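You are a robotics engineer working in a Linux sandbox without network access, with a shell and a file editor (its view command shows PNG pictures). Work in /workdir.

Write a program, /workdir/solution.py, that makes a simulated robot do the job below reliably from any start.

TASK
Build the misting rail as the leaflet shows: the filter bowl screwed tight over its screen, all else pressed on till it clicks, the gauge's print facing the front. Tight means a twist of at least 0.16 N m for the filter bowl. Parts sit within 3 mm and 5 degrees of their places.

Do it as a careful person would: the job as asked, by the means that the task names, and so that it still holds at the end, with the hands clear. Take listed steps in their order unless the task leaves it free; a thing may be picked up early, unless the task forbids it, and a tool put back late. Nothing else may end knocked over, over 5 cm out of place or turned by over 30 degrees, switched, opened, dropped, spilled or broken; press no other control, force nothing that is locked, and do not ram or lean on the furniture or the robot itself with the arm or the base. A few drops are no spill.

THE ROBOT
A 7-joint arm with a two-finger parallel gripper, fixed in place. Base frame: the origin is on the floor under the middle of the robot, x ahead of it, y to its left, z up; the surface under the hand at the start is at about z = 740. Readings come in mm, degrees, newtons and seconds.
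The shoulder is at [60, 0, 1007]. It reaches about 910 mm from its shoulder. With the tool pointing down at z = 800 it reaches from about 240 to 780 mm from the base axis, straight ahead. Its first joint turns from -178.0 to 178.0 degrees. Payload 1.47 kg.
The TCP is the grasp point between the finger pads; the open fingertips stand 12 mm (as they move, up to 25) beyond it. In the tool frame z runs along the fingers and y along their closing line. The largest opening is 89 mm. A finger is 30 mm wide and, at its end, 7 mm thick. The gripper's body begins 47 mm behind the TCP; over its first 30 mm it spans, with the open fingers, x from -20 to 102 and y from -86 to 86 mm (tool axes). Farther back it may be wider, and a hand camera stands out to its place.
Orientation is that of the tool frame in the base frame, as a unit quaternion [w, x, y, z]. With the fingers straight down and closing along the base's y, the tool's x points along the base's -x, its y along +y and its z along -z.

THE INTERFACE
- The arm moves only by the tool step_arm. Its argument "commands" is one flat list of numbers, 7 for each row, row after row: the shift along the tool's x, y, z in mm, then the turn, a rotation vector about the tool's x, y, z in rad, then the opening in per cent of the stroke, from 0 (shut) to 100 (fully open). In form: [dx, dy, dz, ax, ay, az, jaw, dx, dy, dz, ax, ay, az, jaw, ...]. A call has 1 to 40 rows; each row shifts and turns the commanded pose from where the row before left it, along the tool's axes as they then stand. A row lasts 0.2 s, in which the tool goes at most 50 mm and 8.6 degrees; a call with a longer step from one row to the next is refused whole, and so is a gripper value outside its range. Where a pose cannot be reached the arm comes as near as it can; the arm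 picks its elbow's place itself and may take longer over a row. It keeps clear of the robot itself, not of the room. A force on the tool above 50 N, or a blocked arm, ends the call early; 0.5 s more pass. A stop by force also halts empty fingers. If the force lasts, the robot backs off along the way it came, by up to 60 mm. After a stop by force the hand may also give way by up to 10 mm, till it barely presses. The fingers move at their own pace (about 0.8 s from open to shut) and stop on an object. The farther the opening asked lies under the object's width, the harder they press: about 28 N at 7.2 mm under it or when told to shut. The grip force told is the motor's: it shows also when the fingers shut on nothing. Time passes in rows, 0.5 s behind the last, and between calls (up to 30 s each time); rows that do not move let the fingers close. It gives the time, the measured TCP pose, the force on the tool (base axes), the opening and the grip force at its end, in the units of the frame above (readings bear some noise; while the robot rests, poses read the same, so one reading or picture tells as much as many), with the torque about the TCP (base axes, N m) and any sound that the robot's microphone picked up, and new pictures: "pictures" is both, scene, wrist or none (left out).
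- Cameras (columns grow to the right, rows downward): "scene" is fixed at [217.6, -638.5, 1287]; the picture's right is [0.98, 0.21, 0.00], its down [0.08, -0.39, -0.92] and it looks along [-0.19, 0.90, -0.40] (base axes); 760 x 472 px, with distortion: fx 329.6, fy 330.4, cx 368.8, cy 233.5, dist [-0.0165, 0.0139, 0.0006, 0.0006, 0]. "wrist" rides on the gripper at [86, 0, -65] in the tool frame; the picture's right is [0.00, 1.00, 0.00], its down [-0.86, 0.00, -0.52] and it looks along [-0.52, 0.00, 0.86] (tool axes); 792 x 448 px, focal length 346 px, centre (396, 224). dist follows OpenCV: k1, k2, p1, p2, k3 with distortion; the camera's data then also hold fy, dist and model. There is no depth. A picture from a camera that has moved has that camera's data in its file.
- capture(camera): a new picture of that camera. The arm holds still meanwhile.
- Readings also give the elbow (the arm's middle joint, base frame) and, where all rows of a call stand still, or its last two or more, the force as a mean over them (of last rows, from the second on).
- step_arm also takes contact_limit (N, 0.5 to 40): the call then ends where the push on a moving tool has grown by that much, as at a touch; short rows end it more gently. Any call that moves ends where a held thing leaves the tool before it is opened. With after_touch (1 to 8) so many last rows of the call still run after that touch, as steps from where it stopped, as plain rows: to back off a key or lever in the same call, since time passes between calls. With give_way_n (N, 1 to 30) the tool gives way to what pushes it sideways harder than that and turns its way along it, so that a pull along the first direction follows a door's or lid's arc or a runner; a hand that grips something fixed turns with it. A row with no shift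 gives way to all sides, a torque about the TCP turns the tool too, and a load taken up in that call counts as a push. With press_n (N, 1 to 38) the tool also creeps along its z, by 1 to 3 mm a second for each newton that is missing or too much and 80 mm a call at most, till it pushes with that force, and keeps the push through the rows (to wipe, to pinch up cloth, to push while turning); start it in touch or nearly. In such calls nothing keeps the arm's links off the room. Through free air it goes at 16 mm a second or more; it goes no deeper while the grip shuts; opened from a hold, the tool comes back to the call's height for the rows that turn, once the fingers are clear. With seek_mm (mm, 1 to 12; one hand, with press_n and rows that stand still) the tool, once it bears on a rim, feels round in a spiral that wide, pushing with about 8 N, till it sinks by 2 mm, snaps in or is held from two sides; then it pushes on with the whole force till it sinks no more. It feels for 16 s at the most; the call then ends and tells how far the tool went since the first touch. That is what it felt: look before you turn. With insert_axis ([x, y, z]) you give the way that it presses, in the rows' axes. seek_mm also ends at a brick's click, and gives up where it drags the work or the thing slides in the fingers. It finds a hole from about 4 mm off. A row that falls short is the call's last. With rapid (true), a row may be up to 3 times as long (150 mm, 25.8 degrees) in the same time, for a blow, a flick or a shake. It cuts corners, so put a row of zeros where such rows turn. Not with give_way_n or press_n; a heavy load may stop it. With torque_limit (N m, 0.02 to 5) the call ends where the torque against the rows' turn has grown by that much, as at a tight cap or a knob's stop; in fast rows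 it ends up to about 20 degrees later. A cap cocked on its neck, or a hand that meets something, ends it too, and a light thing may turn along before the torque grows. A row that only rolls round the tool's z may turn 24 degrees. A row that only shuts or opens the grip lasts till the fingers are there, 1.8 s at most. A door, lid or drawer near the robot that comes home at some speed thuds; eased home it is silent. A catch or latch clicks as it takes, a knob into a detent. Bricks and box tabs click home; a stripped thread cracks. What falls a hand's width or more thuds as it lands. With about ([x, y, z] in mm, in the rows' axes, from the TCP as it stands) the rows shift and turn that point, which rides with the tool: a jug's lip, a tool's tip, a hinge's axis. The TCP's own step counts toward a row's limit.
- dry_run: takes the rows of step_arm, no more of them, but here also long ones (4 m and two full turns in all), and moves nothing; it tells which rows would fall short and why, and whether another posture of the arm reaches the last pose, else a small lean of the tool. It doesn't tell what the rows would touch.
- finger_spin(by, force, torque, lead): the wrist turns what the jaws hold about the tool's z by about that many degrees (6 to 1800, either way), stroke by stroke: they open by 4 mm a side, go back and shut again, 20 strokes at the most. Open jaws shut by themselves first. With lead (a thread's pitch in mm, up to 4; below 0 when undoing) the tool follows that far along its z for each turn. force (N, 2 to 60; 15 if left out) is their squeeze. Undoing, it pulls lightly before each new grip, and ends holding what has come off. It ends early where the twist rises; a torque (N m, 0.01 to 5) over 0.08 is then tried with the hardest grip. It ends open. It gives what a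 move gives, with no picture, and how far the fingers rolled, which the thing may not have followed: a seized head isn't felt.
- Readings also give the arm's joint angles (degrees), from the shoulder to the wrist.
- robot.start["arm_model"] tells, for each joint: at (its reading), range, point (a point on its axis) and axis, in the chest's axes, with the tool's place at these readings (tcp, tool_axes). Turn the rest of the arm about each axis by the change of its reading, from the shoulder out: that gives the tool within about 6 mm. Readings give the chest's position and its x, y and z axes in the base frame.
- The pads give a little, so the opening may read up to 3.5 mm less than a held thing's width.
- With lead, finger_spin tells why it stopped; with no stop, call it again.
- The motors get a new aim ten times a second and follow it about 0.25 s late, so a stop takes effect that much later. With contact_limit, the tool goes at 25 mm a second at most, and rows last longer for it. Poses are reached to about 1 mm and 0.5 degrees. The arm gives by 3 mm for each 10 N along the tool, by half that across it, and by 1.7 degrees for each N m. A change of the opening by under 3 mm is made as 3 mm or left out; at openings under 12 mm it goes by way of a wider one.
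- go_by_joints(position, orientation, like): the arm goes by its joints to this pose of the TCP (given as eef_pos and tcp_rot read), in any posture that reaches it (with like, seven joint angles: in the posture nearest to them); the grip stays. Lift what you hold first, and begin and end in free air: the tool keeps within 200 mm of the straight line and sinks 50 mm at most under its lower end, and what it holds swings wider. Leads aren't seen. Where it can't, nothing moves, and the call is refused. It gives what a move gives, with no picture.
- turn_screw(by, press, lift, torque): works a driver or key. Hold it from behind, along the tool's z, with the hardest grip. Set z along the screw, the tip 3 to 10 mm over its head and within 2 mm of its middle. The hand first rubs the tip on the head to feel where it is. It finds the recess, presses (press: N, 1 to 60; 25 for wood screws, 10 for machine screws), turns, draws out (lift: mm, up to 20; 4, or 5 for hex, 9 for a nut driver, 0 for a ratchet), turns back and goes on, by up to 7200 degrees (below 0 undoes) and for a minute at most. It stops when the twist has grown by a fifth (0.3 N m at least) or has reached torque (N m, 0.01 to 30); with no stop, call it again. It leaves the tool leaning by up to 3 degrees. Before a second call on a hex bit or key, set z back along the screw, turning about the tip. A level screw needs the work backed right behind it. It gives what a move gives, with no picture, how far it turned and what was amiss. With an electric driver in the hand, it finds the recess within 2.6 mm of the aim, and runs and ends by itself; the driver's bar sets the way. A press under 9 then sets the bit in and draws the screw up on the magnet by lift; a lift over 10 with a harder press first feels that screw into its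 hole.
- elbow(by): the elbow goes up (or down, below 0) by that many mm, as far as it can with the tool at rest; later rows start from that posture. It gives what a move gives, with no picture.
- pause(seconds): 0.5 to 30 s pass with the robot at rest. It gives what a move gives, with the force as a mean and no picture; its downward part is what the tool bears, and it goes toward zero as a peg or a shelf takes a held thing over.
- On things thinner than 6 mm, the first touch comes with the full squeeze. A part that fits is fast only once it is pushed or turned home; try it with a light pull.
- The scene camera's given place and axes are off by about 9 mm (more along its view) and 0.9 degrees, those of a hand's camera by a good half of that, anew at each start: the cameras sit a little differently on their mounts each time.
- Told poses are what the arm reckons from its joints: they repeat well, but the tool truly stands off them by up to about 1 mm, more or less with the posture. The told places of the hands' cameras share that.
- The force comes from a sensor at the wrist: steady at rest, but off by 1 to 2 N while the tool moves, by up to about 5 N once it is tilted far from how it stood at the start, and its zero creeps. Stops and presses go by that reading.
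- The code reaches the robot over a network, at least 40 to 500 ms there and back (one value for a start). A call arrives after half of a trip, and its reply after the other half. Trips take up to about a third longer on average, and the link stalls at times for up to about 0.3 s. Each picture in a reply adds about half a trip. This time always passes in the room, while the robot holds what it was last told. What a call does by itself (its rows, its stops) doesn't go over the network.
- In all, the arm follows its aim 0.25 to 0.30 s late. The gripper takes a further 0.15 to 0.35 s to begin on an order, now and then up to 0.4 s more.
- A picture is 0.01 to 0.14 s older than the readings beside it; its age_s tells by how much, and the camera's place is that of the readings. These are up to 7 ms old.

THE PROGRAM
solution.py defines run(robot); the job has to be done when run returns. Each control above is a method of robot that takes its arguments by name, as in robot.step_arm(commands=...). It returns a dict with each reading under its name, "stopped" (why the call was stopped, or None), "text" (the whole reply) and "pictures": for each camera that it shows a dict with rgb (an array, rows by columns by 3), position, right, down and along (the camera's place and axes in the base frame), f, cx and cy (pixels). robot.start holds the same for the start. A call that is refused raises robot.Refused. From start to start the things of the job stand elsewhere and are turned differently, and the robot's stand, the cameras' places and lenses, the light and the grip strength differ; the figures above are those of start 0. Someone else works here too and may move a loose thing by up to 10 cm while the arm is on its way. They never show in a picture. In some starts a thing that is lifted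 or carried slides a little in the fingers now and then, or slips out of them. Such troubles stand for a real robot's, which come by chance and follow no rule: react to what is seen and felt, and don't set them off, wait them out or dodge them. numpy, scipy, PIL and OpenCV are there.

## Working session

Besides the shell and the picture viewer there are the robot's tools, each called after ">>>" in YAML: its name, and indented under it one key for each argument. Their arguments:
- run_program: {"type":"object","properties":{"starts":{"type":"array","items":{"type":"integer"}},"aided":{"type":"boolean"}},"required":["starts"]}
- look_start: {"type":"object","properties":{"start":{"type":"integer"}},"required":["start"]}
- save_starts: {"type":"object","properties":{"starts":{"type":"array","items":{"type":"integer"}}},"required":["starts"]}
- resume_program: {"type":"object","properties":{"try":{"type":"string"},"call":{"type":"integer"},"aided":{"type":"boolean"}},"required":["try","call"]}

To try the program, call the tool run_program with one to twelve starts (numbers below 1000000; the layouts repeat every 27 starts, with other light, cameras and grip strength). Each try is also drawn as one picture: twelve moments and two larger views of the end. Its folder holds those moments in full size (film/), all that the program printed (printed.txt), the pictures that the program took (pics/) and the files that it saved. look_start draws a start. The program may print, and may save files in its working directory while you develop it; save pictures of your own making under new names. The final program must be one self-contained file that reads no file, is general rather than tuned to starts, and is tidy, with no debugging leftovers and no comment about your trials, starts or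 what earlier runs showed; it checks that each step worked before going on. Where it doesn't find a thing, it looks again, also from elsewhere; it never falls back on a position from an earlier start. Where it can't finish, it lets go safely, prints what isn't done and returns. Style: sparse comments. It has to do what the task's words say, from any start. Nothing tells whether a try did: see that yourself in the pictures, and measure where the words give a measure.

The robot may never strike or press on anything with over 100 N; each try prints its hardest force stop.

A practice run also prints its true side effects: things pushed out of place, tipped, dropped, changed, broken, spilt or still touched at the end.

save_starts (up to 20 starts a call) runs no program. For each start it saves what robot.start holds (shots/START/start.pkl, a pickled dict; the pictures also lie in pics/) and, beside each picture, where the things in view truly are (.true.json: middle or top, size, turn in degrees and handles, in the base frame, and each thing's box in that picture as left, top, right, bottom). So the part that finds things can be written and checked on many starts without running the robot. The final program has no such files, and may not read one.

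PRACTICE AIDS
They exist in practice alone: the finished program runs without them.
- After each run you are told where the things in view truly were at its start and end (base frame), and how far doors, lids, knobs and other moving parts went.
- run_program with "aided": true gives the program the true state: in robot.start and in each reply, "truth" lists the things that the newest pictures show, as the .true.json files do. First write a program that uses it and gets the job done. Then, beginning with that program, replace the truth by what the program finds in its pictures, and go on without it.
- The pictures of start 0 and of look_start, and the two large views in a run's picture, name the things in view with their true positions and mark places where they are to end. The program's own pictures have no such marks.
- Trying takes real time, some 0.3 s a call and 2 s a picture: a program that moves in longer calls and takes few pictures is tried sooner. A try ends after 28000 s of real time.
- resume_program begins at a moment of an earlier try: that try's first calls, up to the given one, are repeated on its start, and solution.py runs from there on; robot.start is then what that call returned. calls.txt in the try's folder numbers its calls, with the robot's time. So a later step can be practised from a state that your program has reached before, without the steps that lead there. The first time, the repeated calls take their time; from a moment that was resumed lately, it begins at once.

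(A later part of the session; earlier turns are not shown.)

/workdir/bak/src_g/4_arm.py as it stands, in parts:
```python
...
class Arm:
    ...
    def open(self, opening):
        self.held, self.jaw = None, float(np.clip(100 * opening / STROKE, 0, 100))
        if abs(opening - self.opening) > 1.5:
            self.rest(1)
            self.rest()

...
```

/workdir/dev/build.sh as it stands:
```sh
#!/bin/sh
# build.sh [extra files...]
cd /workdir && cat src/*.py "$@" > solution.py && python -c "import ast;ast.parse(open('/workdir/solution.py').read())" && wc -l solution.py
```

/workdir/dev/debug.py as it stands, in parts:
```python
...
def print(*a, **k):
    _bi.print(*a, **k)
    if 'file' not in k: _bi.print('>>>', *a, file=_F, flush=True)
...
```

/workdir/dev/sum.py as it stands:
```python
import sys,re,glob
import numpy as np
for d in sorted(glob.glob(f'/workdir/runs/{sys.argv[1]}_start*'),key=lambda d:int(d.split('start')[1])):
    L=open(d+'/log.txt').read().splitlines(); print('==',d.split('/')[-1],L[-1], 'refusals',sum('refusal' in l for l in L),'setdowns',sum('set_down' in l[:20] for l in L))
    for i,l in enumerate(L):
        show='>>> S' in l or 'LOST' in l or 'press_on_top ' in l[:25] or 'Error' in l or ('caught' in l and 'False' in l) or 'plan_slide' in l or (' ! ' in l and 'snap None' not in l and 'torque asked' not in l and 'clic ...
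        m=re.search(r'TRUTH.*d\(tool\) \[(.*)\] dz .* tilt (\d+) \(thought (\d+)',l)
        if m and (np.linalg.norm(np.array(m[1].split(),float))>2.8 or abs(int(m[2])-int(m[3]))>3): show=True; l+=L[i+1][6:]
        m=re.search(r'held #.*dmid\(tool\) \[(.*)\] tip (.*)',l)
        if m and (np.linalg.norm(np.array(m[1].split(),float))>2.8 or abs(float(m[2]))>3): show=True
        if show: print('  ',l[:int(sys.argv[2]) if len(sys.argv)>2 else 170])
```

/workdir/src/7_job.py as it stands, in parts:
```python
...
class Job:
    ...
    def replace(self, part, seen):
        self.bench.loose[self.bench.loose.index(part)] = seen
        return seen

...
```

```bash
cd /workdir && python3 - <<'EOF'
import re,glob
for d in sorted(glob.glob('runs/075_*')):
    L=open(d+'/log.txt').read().split('\n'); print('==',d)
    cur=''
    for l in L:
        if 'TEST err' in l:
            if cur: print(cur)
            cur=l[:60].replace('TEST err','')+':'
        elif 'PROBE' in l:
            m=re.findall(r'\[([^\]]*)\]',l); a=np=None
            p=[float(x) for x in m[1].split()]; q=[float(x) for x in m[2].split()]
            cur+=f' ({p[0]:.1f},{p[1]:.1f})>{q[2]:.1f}'
        elif 'caught' in l and 'True' in l: cur+=' C'
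        elif 'snap' in l: cur+=' SNAP'
        elif 'press_on_top' in l: cur+=' TOP '+l.split('->')[1].strip()
        elif '>>>' in l: cur+=' ** '+l[13:]
        elif 'stopped in' in l: cur+=' !!'+l[:110]
    print(cur)
EOF
```

```text
== runs/075_start335
[223]  [-1.7  0.6] filter screen: (0.0,0.0)>0.6
[374]  [-3.4 -0.4] filter bowl: (0.0,0.0)>7.1 ** the filter bowl did not go home. (0.0,0.0)>5.2
[812]  [-2.1 -0.4] valve wheel: (0.0,0.0)>12.0 (2.5,-0.0)>1.4 SNAP
[901]  [ 4.1 -1.3] pressure gauge: (0.0,0.0)>12.0 (2.5,0.0)>12.0 (-2.5,0.0)>1.3 SNAP
[996]  [3.7 0.7] short riser: (0.0,0.0)>12.0 (2.5,0.0)>11.9 (-2.5,0.0)>1.2 SNAP
[1082]  [-1.6 -0.4] short riser: (0.0,0.0)>1.5 SNAP
[1138]  [-3.6  0.3] long riser: (0.0,0.0)>12.1 (2.5,0.0)>0.9 SNAP
[1208]  [ 3.9 -1.3] long riser: (0.0,0.0)>11.8 (2.5,0.0)>11.7 (-2.5,0.0)>11.6 (-0.0,2.2)>11.7 (-0.0,-2.2)>11.5 (5.0,0.0)>11.4 (-5.0,-0.0)>0.7 SNAP
[1386]  [ 3.  -0.3] orange nozzle: (0.0,0.0)>7.8 C SNAP
[1459]  [-3.8  0.1] orange nozzle: (0.0,0.0)>11.4 (2.5,0.0)>7.0 SNAP
[1543]  [-3.2 -1.1] blue nozzle: (0.0,0.0)>12.4 (2.5,0.0)>7.9 SNAP
[1634]  [ 1.8 -0.2] blue nozzle: (0.0,0.0)>11.8 (2.5,0.0)>11.7 (-2.5,-0.0)>7.1 SNAP ** ng rail is built.
== runs/075_start336
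[215]  [2.2 1.2] filter screen: (0.0,0.0)>0.2
[366]  [-1.7 -0.1] filter bowl: (0.0,0.0)>5.7
[497]  [4.2 0.9] valve wheel: (0.0,0.0)>12.2 (2.5,0.0)>12.3 (-2.5,0.0)>1.4 SNAP
[603]  [ 3.1 -0.6] pressure gauge: (0.0,0.0)>1.0 SNAP
[660]  [3.2 1.4] short riser: (0.0,0.0)>11.8 (2.5,0.0)>11.8 (-2.5,-0.0)>0.9 SNAP
[747]  [ 1.7 -0.5] short riser: (0.0,0.0)>1.3 SNAP
[796]  [3.3 0.6] long riser: (0.0,0.0)>12.1 (2.5,0.0)>11.9 (-2.5,-0.0)>1.1 SNAP
[883]  [ 3.7 -0. ] long riser: (0.0,0.0)>12.2 (2.5,-0.0)>12.0 (-2.5,0.0)>1.2 SNAP
[1028]  [ 3.5 -0.7] orange nozzle: (0.0,0.0)>11.4 (2.5,-0.0)>11.5 (-2.5,0.0)>6.6 SNAP
[1133]  [2.4 0.6] orange nozzle: (0.0,0.0)>6.8 C SNAP
[1204]  [ 3.1 -0.4] blue nozzle: (0.0,0.0)>12.4 (2.5,0.0)>12.4 (-2.5,-0.0)>7.1 SNAP
[1311]  [-3.1  2.9] blue nozzle: (0.0,0.0)>11.4 (2.5,0.0)>11.5 (-2.5,-0.0)>11.5 (-0.0,2.2)>11.5 (-0.0,-2.2)>11.5 (5.0,0.0)>11.5 (-5.0,-0.0)>11.5 (2.5,2.2)>11.6 (-2.5,-2.2)>11.7 (2.5,-2.2)>6.9 SNAP ** ng rail is built.
== runs/075_start337
[136]  [-3.8  0.7] filter screen: (0.0,0.0)>12.8 (2.5,0.0)>-0.1
[251]  [ 3.5 -0.6] filter bowl: (0.0,0.0)>6.9
[405]  [-2.6 -0.1] valve wheel: (0.0,0.0)>12.5 (2.5,0.0)>1.6 SNAP
[489]  [-3.3 -1.3] pressure gauge: (0.0,0.0)>12.2 (2.5,-0.0)>1.3 SNAP
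[564]  [4.  0.4] short riser: (0.0,0.0)>12.2 (2.5,-0.0)>12.1 (-2.5,0.0)>1.2 SNAP
[650]  [ 4.1 -0.8] short riser: (0.0,0.0)>12.3 (2.5,0.0)>12.2 (-2.5,-0.0)>1.3 SNAP
[743]  [ 1.9 -0.6] long riser: (0.0,0.0)>12.1 (2.5,-0.0)>12.1 (-2.5,-0.0)>12.1 (-0.0,2.2)>12.0 (0.0,-2.2)>12.3 (5.0,0.0)>0.1 TOP False ** the long riser did not go home. (0.0,0.0)>1.1 SNAP
[976]  [-2.7 -0.7] long riser: (0.0,0.0)>1.1 SNAP
[1046]  [-4.1 -1.2] orange nozzle: (0.0,0.0)>12.4 (2.5,0.0)>7.8 SNAP
[1127]  [-1.8 -0. ] orange nozzle: (0.0,0.0)>12.6 (2.5,0.0)>7.7 SNAP
[1240]  [-3.8 -0.3] blue nozzle: (0.0,0.0)>12.5 (2.5,0.0)>8.3 SNAP
[1322]  [3.5 0.3] blue nozzle: (0.0,0.0)>11.0 (2.5,-0.0)>10.7 (-2.5,0.0)>6.3 SNAP ** ng rail is built.
== runs/075_start338
[196]  [-3.7  0.3] filter screen: (0.0,0.0)>-0.1
[343]  [2.5 0.8] filter bowl: (0.0,0.0)>7.2
[478]  [-3.8 -0.6] valve wheel: (0.0,0.0)>11.9 (2.5,-0.0)>1.2 SNAP
[566]  [-3.3  0.3] pressure gauge: (0.0,0.0)>11.7 (2.5,0.0)>1.0 SNAP
[646]  [-1.6 -0.6] short riser: (0.0,0.0)>1.1 SNAP
[697]  [-1.7 -0.4] short riser: (0.0,0.0)>1.0 SNAP
[747]  [-1.5 -0.1] long riser: (0.0,0.0)>1.5 SNAP
[798]  [ 2.9 -0. ] long riser: (0.0,0.0)>11.6 (2.5,0.0)>11.8 (-2.5,-0.0)>0.8 SNAP
[917]  [-3.5 -0.5] orange nozzle: (0.0,0.0)>12.3 (2.5,-0.0)>7.7 SNAP
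[998]  [-3.3  1.2] orange nozzle: (0.0,0.0)>12.0 (2.5,0.0)>7.1 SNAP
[1084]  [-2.7  0.9] blue nozzle: (0.0,0.0)>11.3 (2.5,0.0)>6.5 SNAP
[1168]  [-3.9  0.4] blue nozzle: (0.0,0.0)>13.1 (2.5,-0.0)>13.2 (-2.5,0.0)>13.0 (0.0,2.2)>12.7 (-0.0,-2.2)>13.0 (5.0,-0.0)>7.9 SNAP ** ng rail is built.
== runs/075_start339
[134]  [-2.8 -0.6] filter screen: (0.0,0.0)>0.3
[191]  [-3.7 -1.2] filter bowl: (0.0,0.0)>7.3 (2.5,-0.0)>5.8
[345]  [-2.3 -1.3] valve wheel: (0.0,0.0)>1.5 SNAP
[410]  [2.7 0.2] pressure gauge: (0.0,0.0)>12.1 (2.5,-0.0)>12.3 (-2.5,0.0)>1.5 SNAP
[492]  [-4.   0.8] short riser: (0.0,0.0)>12.2 (2.5,0.0)>1.3 SNAP
[554]  [-3.1  0.5] short riser: (0.0,0.0)>12.3 (2.5,0.0)>1.3 SNAP
[612]  [-2.4 -0.2] long riser: (0.0,0.0)>12.0 (2.5,0.0)>1.2 SNAP
[673]  [-2.3 -0.6] long riser: (0.0,0.0)>1.1 SNAP
[742]  [4.  0.6] orange nozzle: (0.0,0.0)>11.5 (2.5,0.0)>11.5 (-2.5,-0.0)>6.3 SNAP
[843]  [-2.3  1.4] orange nozzle: (0.0,0.0)>12.5 (2.5,0.0)>7.6 SNAP
[921]  [3.2 0.6] blue nozzle: (0.0,0.0)>12.9 (2.5,-0.0)>12.9 (-2.5,0.0)>8.0 SNAP
[1013]  [-4.1  0. ] blue nozzle: (0.0,0.0)>11.7 C !![1086]    ! thud stopped in row 3: the force on the tool passed its limit at 50 N (the readings are from after TOP False ** the blue nozzle did not go home. ** the blue nozzle is not where it was seen. (0.0,0.0)>6.6 C SNAP ** ng rail is built.
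== runs/075_start340
[149]  [-3.6 -0.3] filter screen: (0.0,0.0)>0.3
[214]  [-2.7  0.3] filter bowl: (0.0,0.0)>7.1
[342]  [2.7 0.1] valve wheel: (0.0,0.0)>11.9 (2.5,-0.0)>11.8 (-2.5,-0.0)>1.2 SNAP
[447]  [2.2 0.3] pressure gauge: (0.0,0.0)>12.1 (2.5,-0.0)>12.2 (-2.5,-0.0)>1.6 SNAP
[550]  [-4.   0.6] short riser: (0.0,0.0)>11.8 (2.5,-0.0)>0.8 SNAP
[619]  [-1.6 -0.2] short riser: (0.0,0.0)>1.3 SNAP
[677]  [-3.9 -0. ] long riser: (0.0,0.0)>12.0 (2.5,-0.0)>12.2 (-2.5,0.0)>12.0 (0.0,2.2)>12.0 (0.0,-2.2)>12.2 (5.0,-0.0)>1.1 SNAP
[814]  [-2.3  1.3] long riser: (0.0,0.0)>11.7 (2.5,0.0)>0.8 SNAP
[913]  [-1.9  0.2] orange nozzle: (0.0,0.0)>12.8 (2.5,-0.0)>7.8 SNAP
[989]  [ 2.1 -1.6] orange nozzle: (0.0,0.0)>12.0 (2.5,-0.0)>11.9 (-2.5,-0.0)>6.9 SNAP
[1114]  [ 3.4 -0.8] blue nozzle: (0.0,0.0)>12.3 (2.5,0.0)>11.9 (-2.5,-0.0)>7.4 SNAP
[1218]  [-2.4  0.4] blue nozzle: (0.0,0.0)>11.4 (2.5,0.0)>6.9 SNAP ** ng rail is built.
```

```bash
cd /workdir && awk -F'[][]' '$2>=1005 && $2<=1100' runs/075_start339/log.txt | cut -c1-260; echo; awk -F'[][]' '$2>=735 && $2<=935' runs/075_start337/log.txt | cut -c1-200 | grep -v "feel False\|bear 0:"; echo;  awk -F'[][]' '$2>=370 && $2<=780' runs/075_start335/log.txt | cut -c1-330
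```

```text
[1013]   held #53 n1 m0.75 dmid(tool) [-1.1 -0.6 -0.9] tip -0.0
[1013] sight_support  -> [-0.5  0.7  0. ]  
[1013] TEST err [-4.1  0. ] blue nozzle
[1020]   feel True left [ 0.3 -0.2 18.1] F [-0.3 -0.6  0.5]
[1022]   bear 5: moved [ 0.3  0.  -0.1] F [-1.3 -0.   4.6] 1s
[1022]   PROBE [0. 0. 0.] -> [-0.  -0.4 11.7]
[1023]   bear 0: moved [0.1 0.1 1. ] F [ 0.1 -0.  -0.1] 1s
[1032] caught  -> True z 883.5 
[1032]   press from depth allowance 16.5
[1046]   bear 30: moved [  0.6  -1.3 -20.2] F [ 1.4  0.3 18.7] 14s
[1052]   LANDED blue nozzle lean 75 err x -1.3 y -0.3 z -7.0
[1052]   bear 0.5: moved [0. 0. 0.] F [-0.1 -0.   0.9] 0s
[1076]   feel True left [ 0.1  1.  11.6] F [-0.6 -1.   0. ]
[1076] touch ([649.3 228.5 921.8] .) -> [-0.7 -0.9 -0.3]  
[1076]   press from depth allowance 10.0
[1086]    ! thud stopped in row 3: the force on the tool passed its limit at 50 N (the readings are from after the stop); the commanded pose is now the measured one
[1086]   bear 36: moved [  0.7  -4.6 -19. ] F [-2.8 -2.  19.6] 10s
[1090] press_on_top  -> False  

[739]   held #43 n1 m0.74 dmid(tool) [0.  0.1 0. ] tip -0.0
[743]   held #44 n1 m0.74 dmid(tool) [0.1 0.1 0.1] tip -0.0
[743] sight_support  -> [0.2 0.3 0. ]  
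[743] TEST err [ 1.9 -0.6] long riser
[751]   feel True left [ 0.1 -0.1 18.2] F [-0.9  0.1  0.2]
[754]   bear 5: moved [0.2 0.  0. ] F [-1.3  0.2  4.7] 3s
[754]   PROBE [0. 0. 0.] -> [-1.1 -0.6 12.1]
[761] caught  -> False z 788.4 
[771]   feel True left [ 0.  -0.1 17.9] F [-1.   0.1  0.2]
[772]   bear 5: moved [0.4 0.1 0. ] F [-1.2 -0.2  4.1] 1s
[772]   PROBE [ 2.5 -0.   0. ] -> [ 1.9 -0.7 12.1]
[778] caught  -> False z 788.1 
[788]   feel True left [-0.6  0.2 17.9] F [-0.8  0.4 -0.2]
[790]   bear 5: moved [ 1.1 -0.3  0.1] F [-1.   0.1  4.3] 3s
[790]   PROBE [-2.5 -0.   0. ] -> [-3.5 -0.5 12.1]
[798] caught  -> False z 788.0 
[807]   feel True left [ 0.3  0.5 17.6] F [-1.   0.3  0.4]
[809]   bear 5: moved [0.3 0.  0. ] F [-1.  -0.3  4. ] 1s
[809]   PROBE [-0.   2.2 -0. ] -> [-0.7  1.7 12. ]
[815] caught  -> False z 788.2 
[824]   feel True left [-0.4  0.7 18.2] F [-1.1  0.2  0.1]
[826]   bear 5: moved [0.2 0.  0. ] F [-1.3 -0.2  3.9] 1s
[826]   PROBE [ 0.  -2.2  0. ] -> [-0.8 -2.9 12.3]
[832] caught  -> False z 788.1 
[842]   feel True left [-0.1 -0.3  5.8] F [-0.7  0.2  0.2]
[844]   bear 5: moved [0.3 0.1 0. ] F [-0.8 -0.2  4. ] 1s
[844]   PROBE [5. 0. 0.] -> [ 5.7 -0.3  0.1]
[844]   press from depth allowance 6.0
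[856]   bear 30: moved [ 7.2  0.5 -9.1] F [ 1.4  0.2 23.5] 13s
[862]   LANDED long riser lean 15 err x 4.3 y 0.0 z -8.7
[862]   bear 0.5: moved [0. 0. 0.] F [0.6 0.4 1.4] 0s
[879] touch ([728.7  80.8 906.8] .) -> None  
[882] press_on_top  -> False  
[895] locate_rail () -> None [729.3 105.7 273.9] 
[895] plan (long riser@[728.7  80.8 776. ] long riser@[731.   80.8 776. ] ()) -> (hold(15,w16,c1.9) . . None)  
[902] sight  -> (0.80 long riser@[717.2  78.4 776. ]) #47 
[902] plan (long riser@[717.2  78.4 776. ] long riser@[731.   80.8 776. ] ()) -> (hold(15,w16,c1.9) . . None)  
[905] sight  -> (0.80 long riser@[717.1  78.4 776. ]) #48 
[916]   shut 15.5
[920]   held #49 n1 m0.75 dmid(tool) [-0.2  0.3 -0.2] tip 0.0
[924]   held #50 n1 m0.75 dmid(tool) [ 0.3 -0.2  0.2] tip 0.0
[924] sight_support  -> [-0.1  0.2  0. ]  
[932]   feel True left [0.2 0.1 7.9] F [-0.6  0.6  0.2]
[935]   bear 5: moved [ 0.5 -0.1 -0.1] F [-0.8  0.3  4.7] 3s
[935]   PROBE [0. 0. 0.] -> [-1.1  0.4  1.1]
[935]   press from depth allowance 6.0

[370]   held #29 n1 m0.53 dmid(tool) [-0.1  0.5 -0.2] tip 0.0
[374]   held #30 n1 m0.54 dmid(tool) [-0.2 -0.4 -0.2] tip 0.0
[374] sight_support  -> [ 0.1 -0.4  0. ]  
[374] TEST err [-3.4 -0.4] filter bowl
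[384]   feel True left [ 0.6  0.4 13.2] F [-0.4  0.   0.1]
[386]   bear 5: moved [-0.3 -0.3 -0.1] F [-1.1 -0.5  4.4] 1s
[386]   PROBE [0. 0. 0.] -> [-0.5  0.4  7.1]
[415]   spin {'force': 15, 'by': 400, 'torque': 0.22, 'lead': 2.0} z 822.8 -> 824.5 {'stopped': None, 'ft_force': [-0.1, 0.3, -0.6], 'mean force': [-0.08, 0.24, -0.52], 'moment': [-0.04, -0.02, -0.01], 'gripper_width': 55.9, 'grasp_force': 0.0, 'fingers rolled': 400.0, 'strokes': 3}
[468]   spin {'force': 15, 'by': 700, 'torque': 0.22, 'lead': 2.0} z 824.5 -> 825.1 {'stopped': None, 'ft_force': [0.0, 0.3, -0.4], 'mean force': [0.0, 0.24, 0.17], 'moment': [-0.03, 0.0, -0.01], 'gripper_width': 54.7, 'grasp_force': 0.1, 'fingers rolled': 700.0, 'strokes': 5}
[520]   spin {'force': 15, 'by': 700, 'torque': 0.22, 'lead': 2.0} z 825.1 -> 828.2 {'stopped': None, 'ft_force': [0.3, 0.0, -0.6], 'mean force': [0.36, 0.01, -0.4], 'moment': [0.02, 0.04, 0.0], 'gripper_width': 54.7, 'grasp_force': 0.0, 'fingers rolled': 700.0, 'strokes': 5}
[573]   spin {'force': 15, 'by': 700, 'torque': 0.22, 'lead': 2.0} z 828.2 -> 830.8 {'stopped': None, 'ft_force': [0.1, 0.1, -0.3], 'mean force': [0.12, 0.06, -0.13], 'moment': [0.01, 0.03, 0.01], 'gripper_width': 54.7, 'grasp_force': 0.1, 'fingers rolled': 700.0, 'strokes': 5}
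[627]   spin {'force': 15, 'by': 700, 'torque': 0.22, 'lead': 2.0} z 830.8 -> 834.3 {'stopped': None, 'ft_force': [0.2, 0.0, -0.2], 'mean force': [0.16, -0.07, 0.06], 'moment': [0.01, 0.04, 0.01], 'gripper_width': 55.2, 'grasp_force': 0.1, 'fingers rolled': 700.0, 'strokes': 5}
[632] screw_tight  -> False 833.9 
[638]   feel False left [-1.7 -1.2 -8.7] F [ 0.1  0.3 -0.2]
[646] locate_rail () -> None [673.5 203.1 270.3] 
[646] plan (filter bowl@[674.6 334.7 777. ] filter bowl@[672.7 338.2 777. ] ()) -> (hold(0,w38,c0.4) . . None)  
[655] sight  -> (0.53 filter bowl@[673.  338.5 777. ]) #33 
[663]   shut 36.7
[668]   held #34 n1 m0.57 dmid(tool) [0.1 0.5 0.1] tip 0.0
[672]   held #35 n1 m0.57 dmid(tool) [-0.2  0.1 -0.2] tip 0.0
[676]   held #36 n1 m0.57 dmid(tool) [ 0.1 -0.2  0.1] tip 0.0
[676] sight_support  -> [-1.7 -0.2  0. ]  2s
[687]   feel True left [-0.4  0.3 11.3] F [0.1 0.5 0.1]
[688]   bear 5: moved [0. 0. 0.] F [-2.1 -1.1  4.7] 2s
[688]   PROBE [0. 0. 0.] -> [0.1 0.2 5.2]
[718]   spin {'force': 15, 'by': 400, 'torque': 0.22, 'lead': 2.0} z 820.6 -> 818.9 {'stopped': None, 'ft_force': [-0.1, 0.4, -0.2], 'mean force': [-0.11, 0.39, -0.34], 'moment': [-0.04, -0.02, 0.0], 'gripper_width': 54.7, 'grasp_force': 0.0, 'fingers rolled': 400.0, 'strokes': 3}
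[779]    ! None the twist at the wrist rose to the torque asked for
[779]   spin {'force': 15, 'by': 700, 'torque': 0.22, 'lead': 2.0} z 818.9 -> 815.5 {'stopped': 'the twist at the wrist rose to the torque asked for', 'ft_force': [0.2, 0.2, -0.4], 'mean force': [0.02, 0.19, -0.32], 'moment': [0.0, 0.01, -0.01], 'gripper_width': 54.7, 'grasp_force': 0.1, 'fingers rolled': 651.0, 'strokes': 6}
```

```bash
cd /workdir && grep -h "press_on_top" runs/06*/log.txt runs/07[234]*/log.txt runs/05*/log.txt | awk '{print $4}' | sort | uniq -c; dev/build.sh dev/debug.py
```

```text
      1 False
2375 solution.py
```

>>> run_program:
  starts: [341,342,343,344,345,346,347]

```text
start 341: the program ran to its end; ended at 1034 s after 507 calls; force stops 0; side effects: none; picture: runs/076_start341/film.png
truly, at the start (base frame, mm): mist manifold middle [640.0, 229.0, 768.0], turned 130.0 degrees; filter screen middle [263.0, 453.0, 757.0], turned -114.0 degrees; filter bowl middle [383.0, 491.0, 759.0], turned 80.0 degrees; valve wheel middle [271.0, 569.0, 753.0], turned 135.0 degrees; pressure gauge middle [298.0, 292.0, 755.0], turned -22.0 degrees; long riser middle [441.0, 163.0, 808.0], turned -37.0 degrees; blue nozzle middle [542.0, -31.0, 750.0], turned 88.0 degrees; short riser middle [547.0, 84.0, 788.0], turned -37.0 degrees; orange nozzle middle [563.0, 153.0, 750.0], turned -17.0 degrees; short riser middle [511.0, 110.0, 788.0], turned -37.0 degrees; orange nozzle middle [410.0, 377.0, 750.0], turned 94.0 degrees; long riser middle [476.0, 137.0, 808.0], turned -37.0 degrees; blue nozzle middle [623.0, 30.0, 750.0], turned 161.0 degrees; misting rail leaflet middle [684.0, 446.0, 873.0], turned -43.0 degrees; peg strip middle [494.0, 124.0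, 753.0], turned -37.0 degrees
truly, at the end (base frame, mm): mist manifold middle [640.0, 229.0, 768.0], turned 130.0 degrees; filter screen middle [725.0, 128.0, 801.0], turned -175.0 degrees; filter bowl middle [725.0, 128.0, 804.0], turned -69.0 degrees; valve wheel middle [689.0, 170.0, 789.0], turned 55.0 degrees; pressure gauge middle [654.0, 212.0, 791.0], turned 130.0 degrees; long riser middle [542.0, 348.0, 830.0], turned -26.0 degrees; blue nozzle middle [542.0, 348.0, 885.0], turned -140.0 degrees; short riser middle [596.0, 283.0, 810.0], turned -16.0 degrees; orange nozzle middle [569.0, 316.0, 845.0], turned 130.0 degrees; short riser middle [569.0, 316.0, 810.0], turned -67.0 degrees; orange nozzle middle [596.0, 283.0, 845.0], turned -151.0 degrees; long riser middle [622.0, 251.0, 830.0], turned -36.0 degrees; blue nozzle middle [622.0, 251.0, 885.0], turned -149.0 degrees
The misting rail is built.

start 342: the program ran to its end; ended at 974 s after 537 calls; force stops 0; side effects: none; picture: runs/076_start342/film.png
truly, at the start (base frame, mm): mist manifold middle [622.0, 249.0, 768.0], turned -85.0 degrees; filter screen middle [583.0, 540.0, 757.0], turned -96.0 degrees; filter bowl middle [559.0, 477.0, 759.0], turned -47.0 degrees; valve wheel middle [434.0, 476.0, 753.0], turned -29.0 degrees; pressure gauge middle [447.0, 334.0, 755.0], turned 137.0 degrees; long riser middle [419.0, 255.0, 808.0], turned -87.0 degrees; blue nozzle middle [423.0, -10.0, 750.0], turned -170.0 degrees; short riser middle [426.0, 123.0, 788.0], turned -87.0 degrees; orange nozzle middle [530.0, 8.0, 750.0], turned -64.0 degrees; short riser middle [423.0, 167.0, 788.0], turned -87.0 degrees; orange nozzle middle [341.0, 143.0,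 750.0], turned -89.0 degrees; long riser middle [421.0, 211.0, 808.0], turned -87.0 degrees; blue nozzle middle [469.0, 39.0, 750.0], turned 112.0 degrees; peg strip middle [422.0, 189.0, 753.0], turned -87.0 degrees
truly, at the end (base frame, mm): mist manifold middle [622.0, 249.0, 768.0], turned -85.0 degrees; filter screen middle [610.0, 380.0, 801.0], turned -113.0 degrees; filter bowl middle [610.0, 380.0, 804.0], turned 128.0 degrees; valve wheel middle [615.0, 326.0, 789.0], turned -84.0 degrees; pressure gauge middle [620.0, 271.0, 791.0], turned -85.0 degrees; long riser middle [635.0, 95.0, 830.0], turned -111.0 degrees; blue nozzle middle [635.0, 95.0, 885.0], turned -166.0 degrees; short riser middle [627.0, 179.0, 810.0], turned -92.0 degrees; orange nozzle middle [627.0, 179.0, 845.0], turned 176.0 degrees; short riser middle [631.0, 137.0, 810.0], turned -112.0 degrees; orange nozzle middle [631.0, 137.0, 845.0], turned -73.0 degrees; long riser middle [624.0, 221.0, 830.0], turned -92.0 degrees; blue nozzle middle [624.0, 221.0, 885.0], turned -155.0 degrees
The misting rail is built.

start 343: the program ran to its end; ended at 965 s after 498 calls; force stops 0; side effects: none; picture: runs/076_start343/film.png
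truly, at the start (base frame, mm): mist manifold middle [473.0, 256.0, 768.0], turned 56.0 degrees; filter screen middle [56.0, 647.0, 757.0], turned -62.0 degrees; filter bowl middle [164.0, 792.0, 767.0], turned -41.0 degrees; valve wheel middle [81.0, 798.0, 753.0], turned -42.0 degrees; pressure gauge middle [112.0, 575.0, 755.0], turned -130.0 degrees; long riser middle [127.0, 460.0, 808.0], turned -38.0 degrees; blue nozzle middle [301.0, 397.0, 750.0], turned -30.0 degrees; short riser middle [231.0, 378.0, 788.0], turned -38.0 degrees; orange nozzle middle [100.0, 401.0, 750.0], turned -167.0 degrees; short riser middle [196.0, 405.0, 788.0], turned -38.0 degrees; orange nozzle middle [341.0, 332.0, 750.0], turned 176.0 degrees; long riser middle [161.0, 433.0, 808.0], turned -38.0 degrees; blue nozzle middle [144.0, 296.0, 750.0], turned -150.0 degrees; peg strip middle [179.0, 419.0, 753.0], turned -38.0 degrees; misting rail leaflet middle [386.0, 607.0, 873.0], turned -43.0 degrees
truly, at the end (base frame, mm): mist manifold middle [472.0, 256.0, 768.0], turned 56.0 degrees; filter screen middle [399.0, 146.0, 801.0], turned -134.0 degrees; filter bowl middle [399.0, 147.0, 804.0], turned -162.0 degrees; valve wheel middle [429.0, 192.0, 789.0], turned 135.0 degrees; pressure gauge middle [460.0, 238.0, 791.0], turned 56.0 degrees; long riser middle [488.0, 280.0, 830.0], turned -93.0 degrees; blue nozzle middle [488.0, 280.0, 885.0], turned 128.0 degrees; short riser middle [511.0, 314.0, 810.0], turned -73.0 degrees; orange nozzle middle [535.0, 349.0, 845.0], turned -36.0 degrees; short riser middle [535.0, 349.0, 810.0], turned -143.0 degrees; orange nozzle middle [511.0, 314.0, 845.0], turned 146.0 degrees; long riser middle [558.0, 384.0, 830.0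], turned -82.0 degrees; blue nozzle middle [558.0, 384.0, 885.0], turned -56.0 degrees
The misting rail is built.

start 344: the program ran to its end; ended at 1123 s after 612 calls; force stops 0; side effects: none; picture: runs/076_start344/film.png
truly, at the start (base frame, mm): mist manifold middle [646.0, 283.0, 768.0], turned -96.0 degrees; filter screen middle [494.0, 547.0, 757.0], turned 74.0 degrees; filter bowl middle [627.0, 640.0, 759.0], turned 55.0 degrees; valve wheel middle [401.0, 399.0, 753.0], turned 125.0 degrees; pressure gauge middle [429.0, 510.0, 755.0], turned -71.0 degrees; long riser middle [472.0, 383.0, 808.0], turned -92.0 degrees; blue nozzle middle [487.0, 480.0, 750.0], turned 163.0 degrees; short riser middle [468.0, 251.0, 788.0], turned -92.0 degrees; orange nozzle middle [544.0, 276.0, 750.0], turned 130.0 degrees; short riser middle [469.0, 295.0, 788.0], turned -92.0 degrees; orange nozzle middle [446.0, 186.0, 750.0], turned -172.0 degrees; long riser middle [471.0, 339.0, 808.0], turned -92.0 degrees; blue nozzle middle [384.0, 216.0, 750.0], turned 168.0 degrees; peg strip middle [470.0, 317.0, 753.0], turned -92.0 degrees
truly, at the end (base frame, mm): mist manifold middle [605.0, 283.0, 768.0], turned -96.0 degrees; filter screen middle [619.0, 414.0, 801.0], turned 55.0 degrees; filter bowl middle [619.0, 415.0, 804.0], turned -151.0 degrees; valve wheel middle [613.0, 360.0, 789.0], turned 160.0 degrees; pressure gauge middle [608.0, 305.0, 791.0], turned -96.0 degrees; long riser middle [603.0, 255.0, 830.0], turned -99.0 degrees; blue nozzle middle [603.0, 255.0, 885.0], turned 115.0 degrees; short riser middle [598.0, 214.0, 810.0], turned -98.0 degrees; orange nozzle middle [598.0, 214.0, 845.0], turned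 164.0 degrees; short riser middle [594.0, 172.0, 810.0], turned -87.0 degrees; orange nozzle middle [594.0, 172.0, 845.0], turned -96.0 degrees; long riser middle [590.0, 130.0, 830.0], turned -118.0 degrees; blue nozzle middle [590.0, 130.0, 885.0], turned -85.0 degrees
The misting rail is built.

start 345: the program ran to its end; ended at 1336 s after 670 calls; force stops 0; side effects: none; picture: runs/076_start345/film.png
truly, at the start (base frame, mm): mist manifold middle [622.0, 329.0, 768.0], turned -90.0 degrees; filter screen middle [654.0, 550.0, 757.0], turned -155.0 degrees; filter bowl middle [718.0, 559.0, 759.0], turned -9.0 degrees; valve wheel middle [478.0, 489.0, 753.0], turned 112.0 degrees; pressure gauge middle [493.0, 562.0, 755.0], turned -139.0 degrees; long riser middle [526.0, 415.0, 808.0], turned -99.0 degrees; blue nozzle middle [701.0, 214.0, 750.0], turned 149.0 degrees; short riser middle [506.0, 285.0, 788.0], turned -99.0 degrees; orange nozzle middle [412.0, 151.0, 750.0], turned -101.0 degrees; short riser middle [512.0, 328.0, 788.0], turned -99.0 degrees; orange nozzle middle [443.0, 49.0, 750.0], turned -135.0 degrees; long riser middle [519.0, 372.0, 808.0], turned -99.0 degrees; blue nozzle middle [449.0, 316.0, 750.0], turned -106.0 degrees
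truly, at the end (base frame, mm): mist manifold middle [604.0, 305.0, 768.0], turned -90.0 degrees; filter screen middle [602.0, 437.0, 801.0], turned -76.0 degrees; filter bowl middle [603.0, 437.0, 804.0], turned 94.0 degrees; valve wheel middle [603.0, 382.0, 789.0], turned 82.0 degrees; pressure gauge middle [603.0, 327.0, 791.0], turned -89.0 degrees; long riser middle [604.0, 277.0, 830.0], turned -119.0 degrees; blue nozzle middle [605.0, 151.0, 885.0], turned -100.0 degrees; short riser middle [604.0, 235.0, 810.0], turned -109.0 degrees; orange nozzle middle [604.0, 193.0, 845.0], turned -89.0 degrees; short riser middle [604.0, 193.0, 810.0], turned -159.0 degrees; orange nozzle middle [604.0, 235.0, 845.0], turned -160.0 degrees; long riser middle [605.0, 151.0, 830.0], turned -118.0 degrees; blue nozzle middle [604.0, 277.0, 885.0], turned 121.0 degrees
Setback: the filter bowl is not where it was seen.
The misting rail is built.

start 346: the program ran to its end; ended at 1372 s after 727 calls; force stops 0; side effects: none; picture: runs/076_start346/film.png
truly, at the start (base frame, mm): mist manifold middle [676.0, 333.0, 768.0], turned -89.0 degrees; filter screen middle [551.0, 447.0, 757.0], turned 15.0 degrees; valve wheel middle [444.0, 190.0, 753.0], turned 109.0 degrees; pressure gauge middle [564.0, 504.0, 755.0], turned -23.0 degrees; long riser middle [538.0, 369.0, 808.0], turned -92.0 degrees; blue nozzle middle [484.0, 75.0, 750.0], turned -151.0 degrees; short riser middle [533.0, 238.0, 788.0], turned -92.0 degrees; orange nozzle middle [608.0, 21.0, 750.0], turned -13.0 degrees; short riser middle [535.0, 282.0, 788.0], turned -92.0 degrees; orange nozzle middle [593.0, 179.0, 750.0], turned 59.0 degrees; long riser middle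 [536.0, 326.0, 808.0], turned -92.0 degrees; blue nozzle middle [615.0, 105.0, 750.0], turned 109.0 degrees; peg strip middle [535.0, 304.0, 753.0], turned -92.0 degrees
truly, at the end (base frame, mm): mist manifold middle [631.0, 278.0, 768.0], turned -89.0 degrees; filter screen middle [628.0, 409.0, 801.0], turned -2.0 degrees; filter bowl middle [628.0, 410.0, 804.0], turned -74.0 degrees; valve wheel middle [629.0, 355.0, 789.0], turned 131.0 degrees; pressure gauge middle [630.0, 300.0, 791.0], turned -89.0 degrees; long riser middle [631.0, 250.0, 830.0], turned -110.0 degrees; blue nozzle middle [633.0, 124.0, 885.0], turned -170.0 degrees; short riser middle [632.0, 208.0, 810.0], turned -101.0 degrees; orange nozzle middle [632.0, 208.0, 845.0], turned -168.0 degrees; short riser middle [633.0, 166.0, 810.0], turned -80.0 degrees; orange nozzle middle [633.0, 166.0, 845.0], turned -144.0 degrees; long riser middle [633.0, 124.0, 830.0], turned -111.0 degrees; blue nozzle middle [631.0, 250.0, 885.0], turned -71.0 degrees
Setback: the orange nozzle is not where it was seen.
Setback: the blue nozzle offers no sure grasp.
The misting rail is built.

start 347: the program ran to its end; ended at 1102 s after 554 calls; force stops 0; side effects: none; picture: runs/076_start347/film.png
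truly, at the start (base frame, mm): mist manifold middle [672.0, 54.0, 768.0], turned -87.0 degrees; filter screen middle [622.0, 434.0, 757.0], turned -59.0 degrees; filter bowl middle [690.0, 573.0, 759.0], turned -72.0 degrees; valve wheel middle [679.0, 449.0, 753.0], turned 152.0 degrees; pressure gauge middle [429.0, 419.0, 755.0], turned -126.0 degrees; long riser middle [456.0, 169.0, 808.0], turned -75.0 degrees; blue nozzle middle [582.0, 235.0, 750.0], turned -155.0 degrees; short riser middle [491.0, 41.0, 788.0], turned -75.0 degrees; orange nozzle middle [585.0, 162.0, 750.0], turned -85.0 degrees; short riser middle [480.0, 84.0, 788.0], turned -75.0 degrees; orange nozzle middle [581.0, 356.0, 750.0], turned -123.0 degrees; long riser middle [468.0, 126.0, 808.0], turned -75.0 degrees; blue nozzle middle [527.0, 302.0, 750.0], turned -162.0 degrees; peg strip middle [474.0, 105.0, 753.0], turned -75.0 degrees
truly, at the end (base frame, mm): mist manifold middle [672.0, 54.0, 768.0], turned -87.0 degrees; filter screen middle [665.0, 186.0, 801.0], turned -79.0 degrees; filter bowl middle [666.0, 186.0, 804.0], turned 86.0 degrees; valve wheel middle [668.0, 131.0, 789.0], turned -155.0 degrees; pressure gauge middle [671.0, 76.0, 791.0], turned -87.0 degrees; long riser middle [673.0, 26.0, 830.0], turned -93.0 degrees; blue nozzle middle [680.0, -99.0, 885.0], turned -97.0 degrees; short riser middle [675.0, -16.0, 810.0], turned -82.0 degrees; orange nozzle middle [677.0, -57.0, 845.0], turned 171.0 degrees; short riser middle [677.0, -57.0, 810.0], turned -112.0 degrees; orange nozzle middle [675.0, -16.0, 845.0], turned 180.0 degrees; long riser middle [679.0, -99.0, 830.0], turned -102.0 degrees; blue nozzle middle [673.0, 26.0, 885.0], turned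 -176.0 degrees
Setback: the valve wheel is not where it was seen.
The misting rail is built.
```

```bash
cd /workdir && python3 dev/sum.py 076 | cut -c1-200; awk -F'[][]' '$2>=1040 && $2<=1320' runs/076_start346/log.txt | cut -c1-220 | grep -v "feel False\|bear 0"
```

```text
== 076_start341 [1034] END done 12 cpu 67 refusals 3 setdowns 1
== 076_start342 [974] END done 12 cpu 66 refusals 4 setdowns 2
   [798] caught  -> False z 844.7 
== 076_start343 [965] END done 12 cpu 66 refusals 1 setdowns 1
== 076_start344 [1123] END done 12 cpu 107 refusals 3 setdowns 4
   [102] plan_slide (696.00) -> ([-45.   5.   0.] (orange nozzle@[553.3 265.6 750. ]/[-0.66, 0.75, 0.0]) .)  
== 076_start345 [1336] END done 12 cpu 124 refusals 3 setdowns 6
   [105] plan_slide (696.00) -> ([-15. -35.   0.] () .)  
   >>> Setback: the filter bowl is not where it was seen.
== 076_start346 [1372] END done 12 cpu 108 refusals 3 setdowns 4
   [150] plan_slide (696.00) -> ([-50. -60.   0.] (orange nozzle@[586.9 166.9 750. ]/[0.5, 0.86, 0.0] blue nozzle@[620.5  91.9 750. ]/[-0.32, 0.95, 0.0]) .)  
   >>> Setback: the orange nozzle is not where it was seen.
   [194] plan_slide (696.00) -> ([-45. -70.   0.] (blue nozzle@[620.5  91.9 750. ]/[-0.32, 0.95, 0.0]) .)  
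   >>> Setback: the blue nozzle offers no sure grasp.
== 076_start347 [1102] END done 12 cpu 77 refusals 3 setdowns 2
   >>> Setback: the valve wheel is not where it was seen.
[1042]   shut 27.3
[1056]   feel True left [-0.4  0.   8.5] F [ 0.8 -0.4  0.1]
[1062] set_down  -> None orange nozzle@[602.2  33.7 750. ]/[0.71, -0.71, 0.0] 
[1062] plan (orange nozzle@[602.2  33.7 750. ]/[0.71, -0.71, 0.0] orange nozzle@[633.6 165.6 831. ] ()) -> (hold(75,w20,c1.1) . . None)  
[1069] sight  -> (0.76 orange nozzle@[603.4  33.9 750. ]/[0.72, -0.69, 0.0]) #76 
[1080]   shut 19.5
[1085]   refusal go_by_joints it found no way there; nothing moved [ -4.1   2.7   1.3 106.5   9.8  82.2  38.3] [ -22.3   38.2   17.8   94.7   64.3   80.  -129.6]
[1103]   held #77 n1 m0.41 dmid(tool) [-1.3  0.8 -1.2] tip -0.0
[1103] sight_support  -> [-0.2 -0.6  0. ]  
[1112]   feel True left [ 0.1 -0.6 15.9] F [ 1.9 -0.5 -2.2]
[1114]   bear 5: moved [ 0.1  0.  -2.2] F [-0.1 -1.8  4.8] 3s
[1122] caught  -> True z 840.1 
[1122]   press from depth allowance 13.1
[1129]    ! snap None
[1129]   bear 30: moved [-0.3  0.  -8.7] F [ 1.2  0.5 10.6] 7s
[1130]   bear 16: moved [ 0.3  0.  -0.1] F [-1.8 -0.7 16. ] 1s
[1140]   LANDED orange nozzle lean 75 err x 0.3 y 0.1 z 0.7
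[1145] plan (blue nozzle@[527.8 130.  750. ]/[0.0, 1.0, 0.0] blue nozzle@[632.2 249.6 871. ] ()) -> (hold(75,w20,c1.1) . . None)  
[1151] sight  -> (0.45 blue nozzle@[534.3 138.9 750. ]/[0.08, -1.0, 0.0]) #78 
[1151] plan (blue nozzle@[534.3 138.9 750. ]/[0.08, -1.0, 0.0] blue nozzle@[632.2 249.6 871. ] ()) -> (hold(75,w20,c1.1) . . None)  
[1160] sight  -> (0.54 blue nozzle@[536.4 114.5 750. ]/[-0.11, 0.99, 0.0]) #79 
[1160] plan (blue nozzle@[536.4 114.5 750. ]/[-0.11, 0.99, 0.0] blue nozzle@[632.2 249.6 871. ] ()) -> (hold(75,w20,c1.1) . . None)  
[1168] sight  -> (0.57 blue nozzle@[534.3 134.5 750. ]/[0.11, -0.99, 0.0]) #80 
[1168] plan (blue nozzle@[534.3 134.5 750. ]/[0.11, -0.99, 0.0] blue nozzle@[632.2 249.6 871. ] ()) -> (hold(75,w20,c1.1) . . None)  
[1178] sight  -> (0.55 blue nozzle@[535.6 114.5 750. ]/[-0.04, 1.0, 0.0]) #81 
[1178] plan (blue nozzle@[535.6 114.5 750. ]/[-0.04, 1.0, 0.0] blue nozzle@[632.2 249.6 871. ] ()) -> (hold(75,w20,c1.1) . . None)  
[1187] sight  -> (0.53 blue nozzle@[534.6 134.2 750. ]/[0.08, -1.0, 0.0]) #82 
[1222] examine (blue nozzle@[535.4 124.4 740. ] 0.78) -> (0.82 blue nozzle@[535.5 124.6 740. ]) #88 3s
[1222] adopt  -> None [] 
[1222] plan (blue nozzle@[535.5 124.6 740. ] blue nozzle@[632.2 249.6 871. ] ()) -> (hold(0,w20,c1.1) . . None)  
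[1237] sight  -> (0.84 blue nozzle@[535.3 124.5 740. ]) #89 
[1248]   shut 20.1
[1256]   held #90 n1 m0.65 dmid(tool) [ 0.2 -0.7  0.2] tip 0.0
[1256] sight_support  -> [-0.3 -0.1  0. ]  
[1264]   feel True left [ 0.  -0.5 15.4] F [-0.4 -0.7  0. ]
[1267]   bear 5: moved [-0.2  0.2 -2. ] F [-0.2 -0.8  4. ] 3s
[1276] caught  -> True z 879.1 
[1276]   press from depth allowance 12.1
[1283]    ! snap None
[1283]   bear 30: moved [ 0.1 -0.1 -8.5] F [ 0.3  0.3 10.2] 7s
[1286]   bear 16: moved [0.2 0.2 0. ] F [-1.9 -0.7 15.9] 3s
[1290]   LANDED blue nozzle lean 0 err x 0.3 y -0.1 z -0.4
[1295] plan (blue nozzle@[496.3  81.5 750. ]/[-0.87, -0.49, 0.0] blue nozzle@[634.3 123.6 871. ] ()) -> (hold(75,w20,c1.1) . . None)  
[1300] sight  -> (0.78 blue nozzle@[496.   81.6 750. ]/[-0.87, -0.5, 0.0]) #91 
[1311]   shut 20.1
[1314]   refusal go_by_joints it found no way there; nothing moved [ 12.6   2.1  -2.3 148.2  17.   16.3 144.7] [ 15.8  10.5  -2.3 156.2   2.8 -61.6  -0.2]
```

```bash
cd /workdir && awk -F'[][]' '$2>=140 && $2<=300' runs/076_start346/log.txt | cut -c1-220 | grep -v "feel False\|bear 0"; cat dev/env.py | head -20; grep -n "def resting" -A12 src/1_shapes.py
```

```text
[150] adopt  -> None [] 
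[150] survey () -> None rail [677.3 329.5 270.8] mount [ 1.  -0.1 -1.   0.   0.4 -0.2] lf 1 spots 668 missing [] 39s
[150] plan_slide (696.00) -> ([-50. -60.   0.] (orange nozzle@[586.9 166.9 750. ]/[0.5, 0.86, 0.0] blue nozzle@[620.5  91.9 750. ]/[-0.32, 0.95, 0.0]) .)  
[150] plan (orange nozzle@[586.9 166.9 750. ]/[0.5, 0.86, 0.0] None (.)) -> (hold(-105,w20,c1.1) . . orange nozzle@[537.5 153.5 750. ]/[-0.71, -0.71, 0.0])  
[169] sight  -> (0.76 orange nozzle@[586.7 166.4 750. ]/[0.51, 0.86, 0.0]) #35 
[177]   shut 0.0
[194] locate_rail () -> None [677.2 329.4 270.9] 
[194] plan_slide (696.00) -> ([-45. -70.   0.] (blue nozzle@[620.5  91.9 750. ]/[-0.32, 0.95, 0.0]) .)  
[194] plan (blue nozzle@[620.5  91.9 750. ]/[-0.32, 0.95, 0.0] None (.)) -> (hold(-90,w20,c0.8) . . blue nozzle@[528.  130.5 750. ]/[0.0, 1.0, 0.0])  
[199] sight  -> (0.79 blue nozzle@[620.8  91.7 750. ]/[-0.33, 0.94, 0.0]) #38 
[210]   shut 20.1
[215]   held #39 n1 m0.63 dmid(tool) [ 0.1 -0.6  0.1] tip 0.0
[223]   feel True left [-0.7 -0.5 24. ] F [ 0.2 -0.4  1.1]
[234] set_down  -> None blue nozzle@[527.8 130.  750. ]/[0.0, 1.0, 0.0] 
[254]   shut 41.9
import glob,pickle,sys,time
for f in sorted(glob.glob('/workdir/src/*.py')): exec(compile(open(f).read(),f,'exec'))
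np.set_printoptions(precision=2,suppress=True,linewidth=200)
TR=pickle.load(open('/workdir/sv/truth.pkl','rb'))
def load(s,n=4):
    L=pickle.load(open(f'/workdir/sv/{s}.pkl','rb')); cam=Camera(); V=[View(o,cam) for o in L[:n]]; cam.balance(V); return V
def tpart(t):
    ax=UP if t.get('tilt',0)<45 else heading(t['yaw'])
    return resting(t['name'],np.array(t['centre']),ax,PEG_FOOT if 'riser' in t['name'] and t['centre'][2]>780 else BENCH)
def trail(s):
    m=[t for t in TR[s] if t['name']=='mist manifold'][0]; c=np.array(m['centre'])+3.2*heading(m['yaw']); return Rail(c[0],c[1],m['yaw'])
def crop(v,parts,centre=None,sz=100,sc=3,pts=None):
    c=v.project(parts[0].middle if centre is None else centre)
    M=np.array([[sc,0,sc*(sz/2-c[0])],[0,sc,sc*(sz/2-c[1])]])
    im=cv2.warpAffine((255*(v.rgb[...,::-1]/255.)**.8).astype(np.uint8),M,(int(sz*sc),int(sz*sc)),flags=cv2.INTER_CUBIC)
    P=[p.foot+outline(v,p)[0]@p.rot.T for p in parts]+([pts] if pts is not None else [])
    for X in P:
        for p in v.project(X)@M[:,:2].T+M[:,2]: cv2.circle(im,(int(p[0]*8),int(p[1]*8)),5,(0,255,0),-1,cv2.LINE_AA,3)
    return im
def sheet(ims,cols,fn='/workdir/pics/m.png'):
265:def resting(kind, spot, axis, floor=BENCH):
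266-    """The part at rest with its middle over the spot."""
267-    part = Part(kind, spot - axis * SHAPES[kind].length / 2, frame(axis))
268-    return part.nudged((floor - part.lowest) * UP)
269-
270-
271-def part_spheres(part):
272-    spheres = []
273-    for r, low, high in part.shape.bulk:
274-        inset = min(0.6 * r, (high - low) / 2)
275-        for z in np.linspace(low + inset, high - inset, int((high - low) / 12) + 2):
276-            spheres.append((*(part.foot + z * part.axis), np.hypot(r, inset)))
277-    return np.array(spheres)
```

```bash
cd /workdir && grep -n "orange" runs/076_start346/log.txt | cut -c1-200 | head -20; python3 dev/lv.py 076_start346 f 35 36 37 38 39 40
```

```text
4:[150] plan_slide (696.00) -> ([-50. -60.   0.] (orange nozzle@[586.9 166.9 750. ]/[0.5, 0.86, 0.0] blue nozzle@[620.5  91.9 750. ]/[-0.32, 0.95, 0.0]) .)  
5:[150] plan (orange nozzle@[586.9 166.9 750. ]/[0.5, 0.86, 0.0] None (.)) -> (hold(-105,w20,c1.1) . . orange nozzle@[537.5 153.5 750. ]/[-0.71, -0.71, 0.0])  
6:[169] sight  -> (0.76 orange nozzle@[586.7 166.4 750. ]/[0.51, 0.86, 0.0]) #35 
8:>>> Setback: the orange nozzle is not where it was seen.
143:[944] examine (orange nozzle@[508.5 135.  750. ]/[0.53, 0.85, 0.0] 0.69) -> (0.63 orange nozzle@[508.7 135.  750. ]/[0.53, 0.85, 0.0]) #72 3s
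145:[944] plan (orange nozzle@[595.7  23.7 750. ]/[0.98, -0.21, 0.0] orange nozzle@[632.9 207.6 831. ] ()) -> (hold(75,w20,c1.1) . . None)  
146:[956] sight  -> (0.74 orange nozzle@[596.2  23.8 750. ]/[0.97, -0.24, 0.0]) #73 
158:[1009]   LANDED orange nozzle lean 75 err x 0.6 y 0.1 z 0.0
160:[1014] plan (orange nozzle@[508.7 135.  750. ]/[0.53, 0.85, 0.0] orange nozzle@[633.6 165.6 831. ] ()) -> (hold(skew 150,w27,c5.0) . . orange nozzle@[602.5  33.5 750. ]/[0.71, -0.71, 0.0])  
161:[1031] sight  -> (0.64 orange nozzle@[508.4 135.  750. ]/[0.56, 0.83, 0.0]) #75 
165:[1062] set_down  -> None orange nozzle@[602.2  33.7 750. ]/[0.71, -0.71, 0.0] 
166:[1062] plan (orange nozzle@[602.2  33.7 750. ]/[0.71, -0.71, 0.0] orange nozzle@[633.6 165.6 831. ] ()) -> (hold(75,w20,c1.1) . . None)  
167:[1069] sight  -> (0.76 orange nozzle@[603.4  33.9 750. ]/[0.72, -0.69, 0.0]) #76 
180:[1140]   LANDED orange nozzle lean 75 err x 0.3 y 0.1 z 0.7
```

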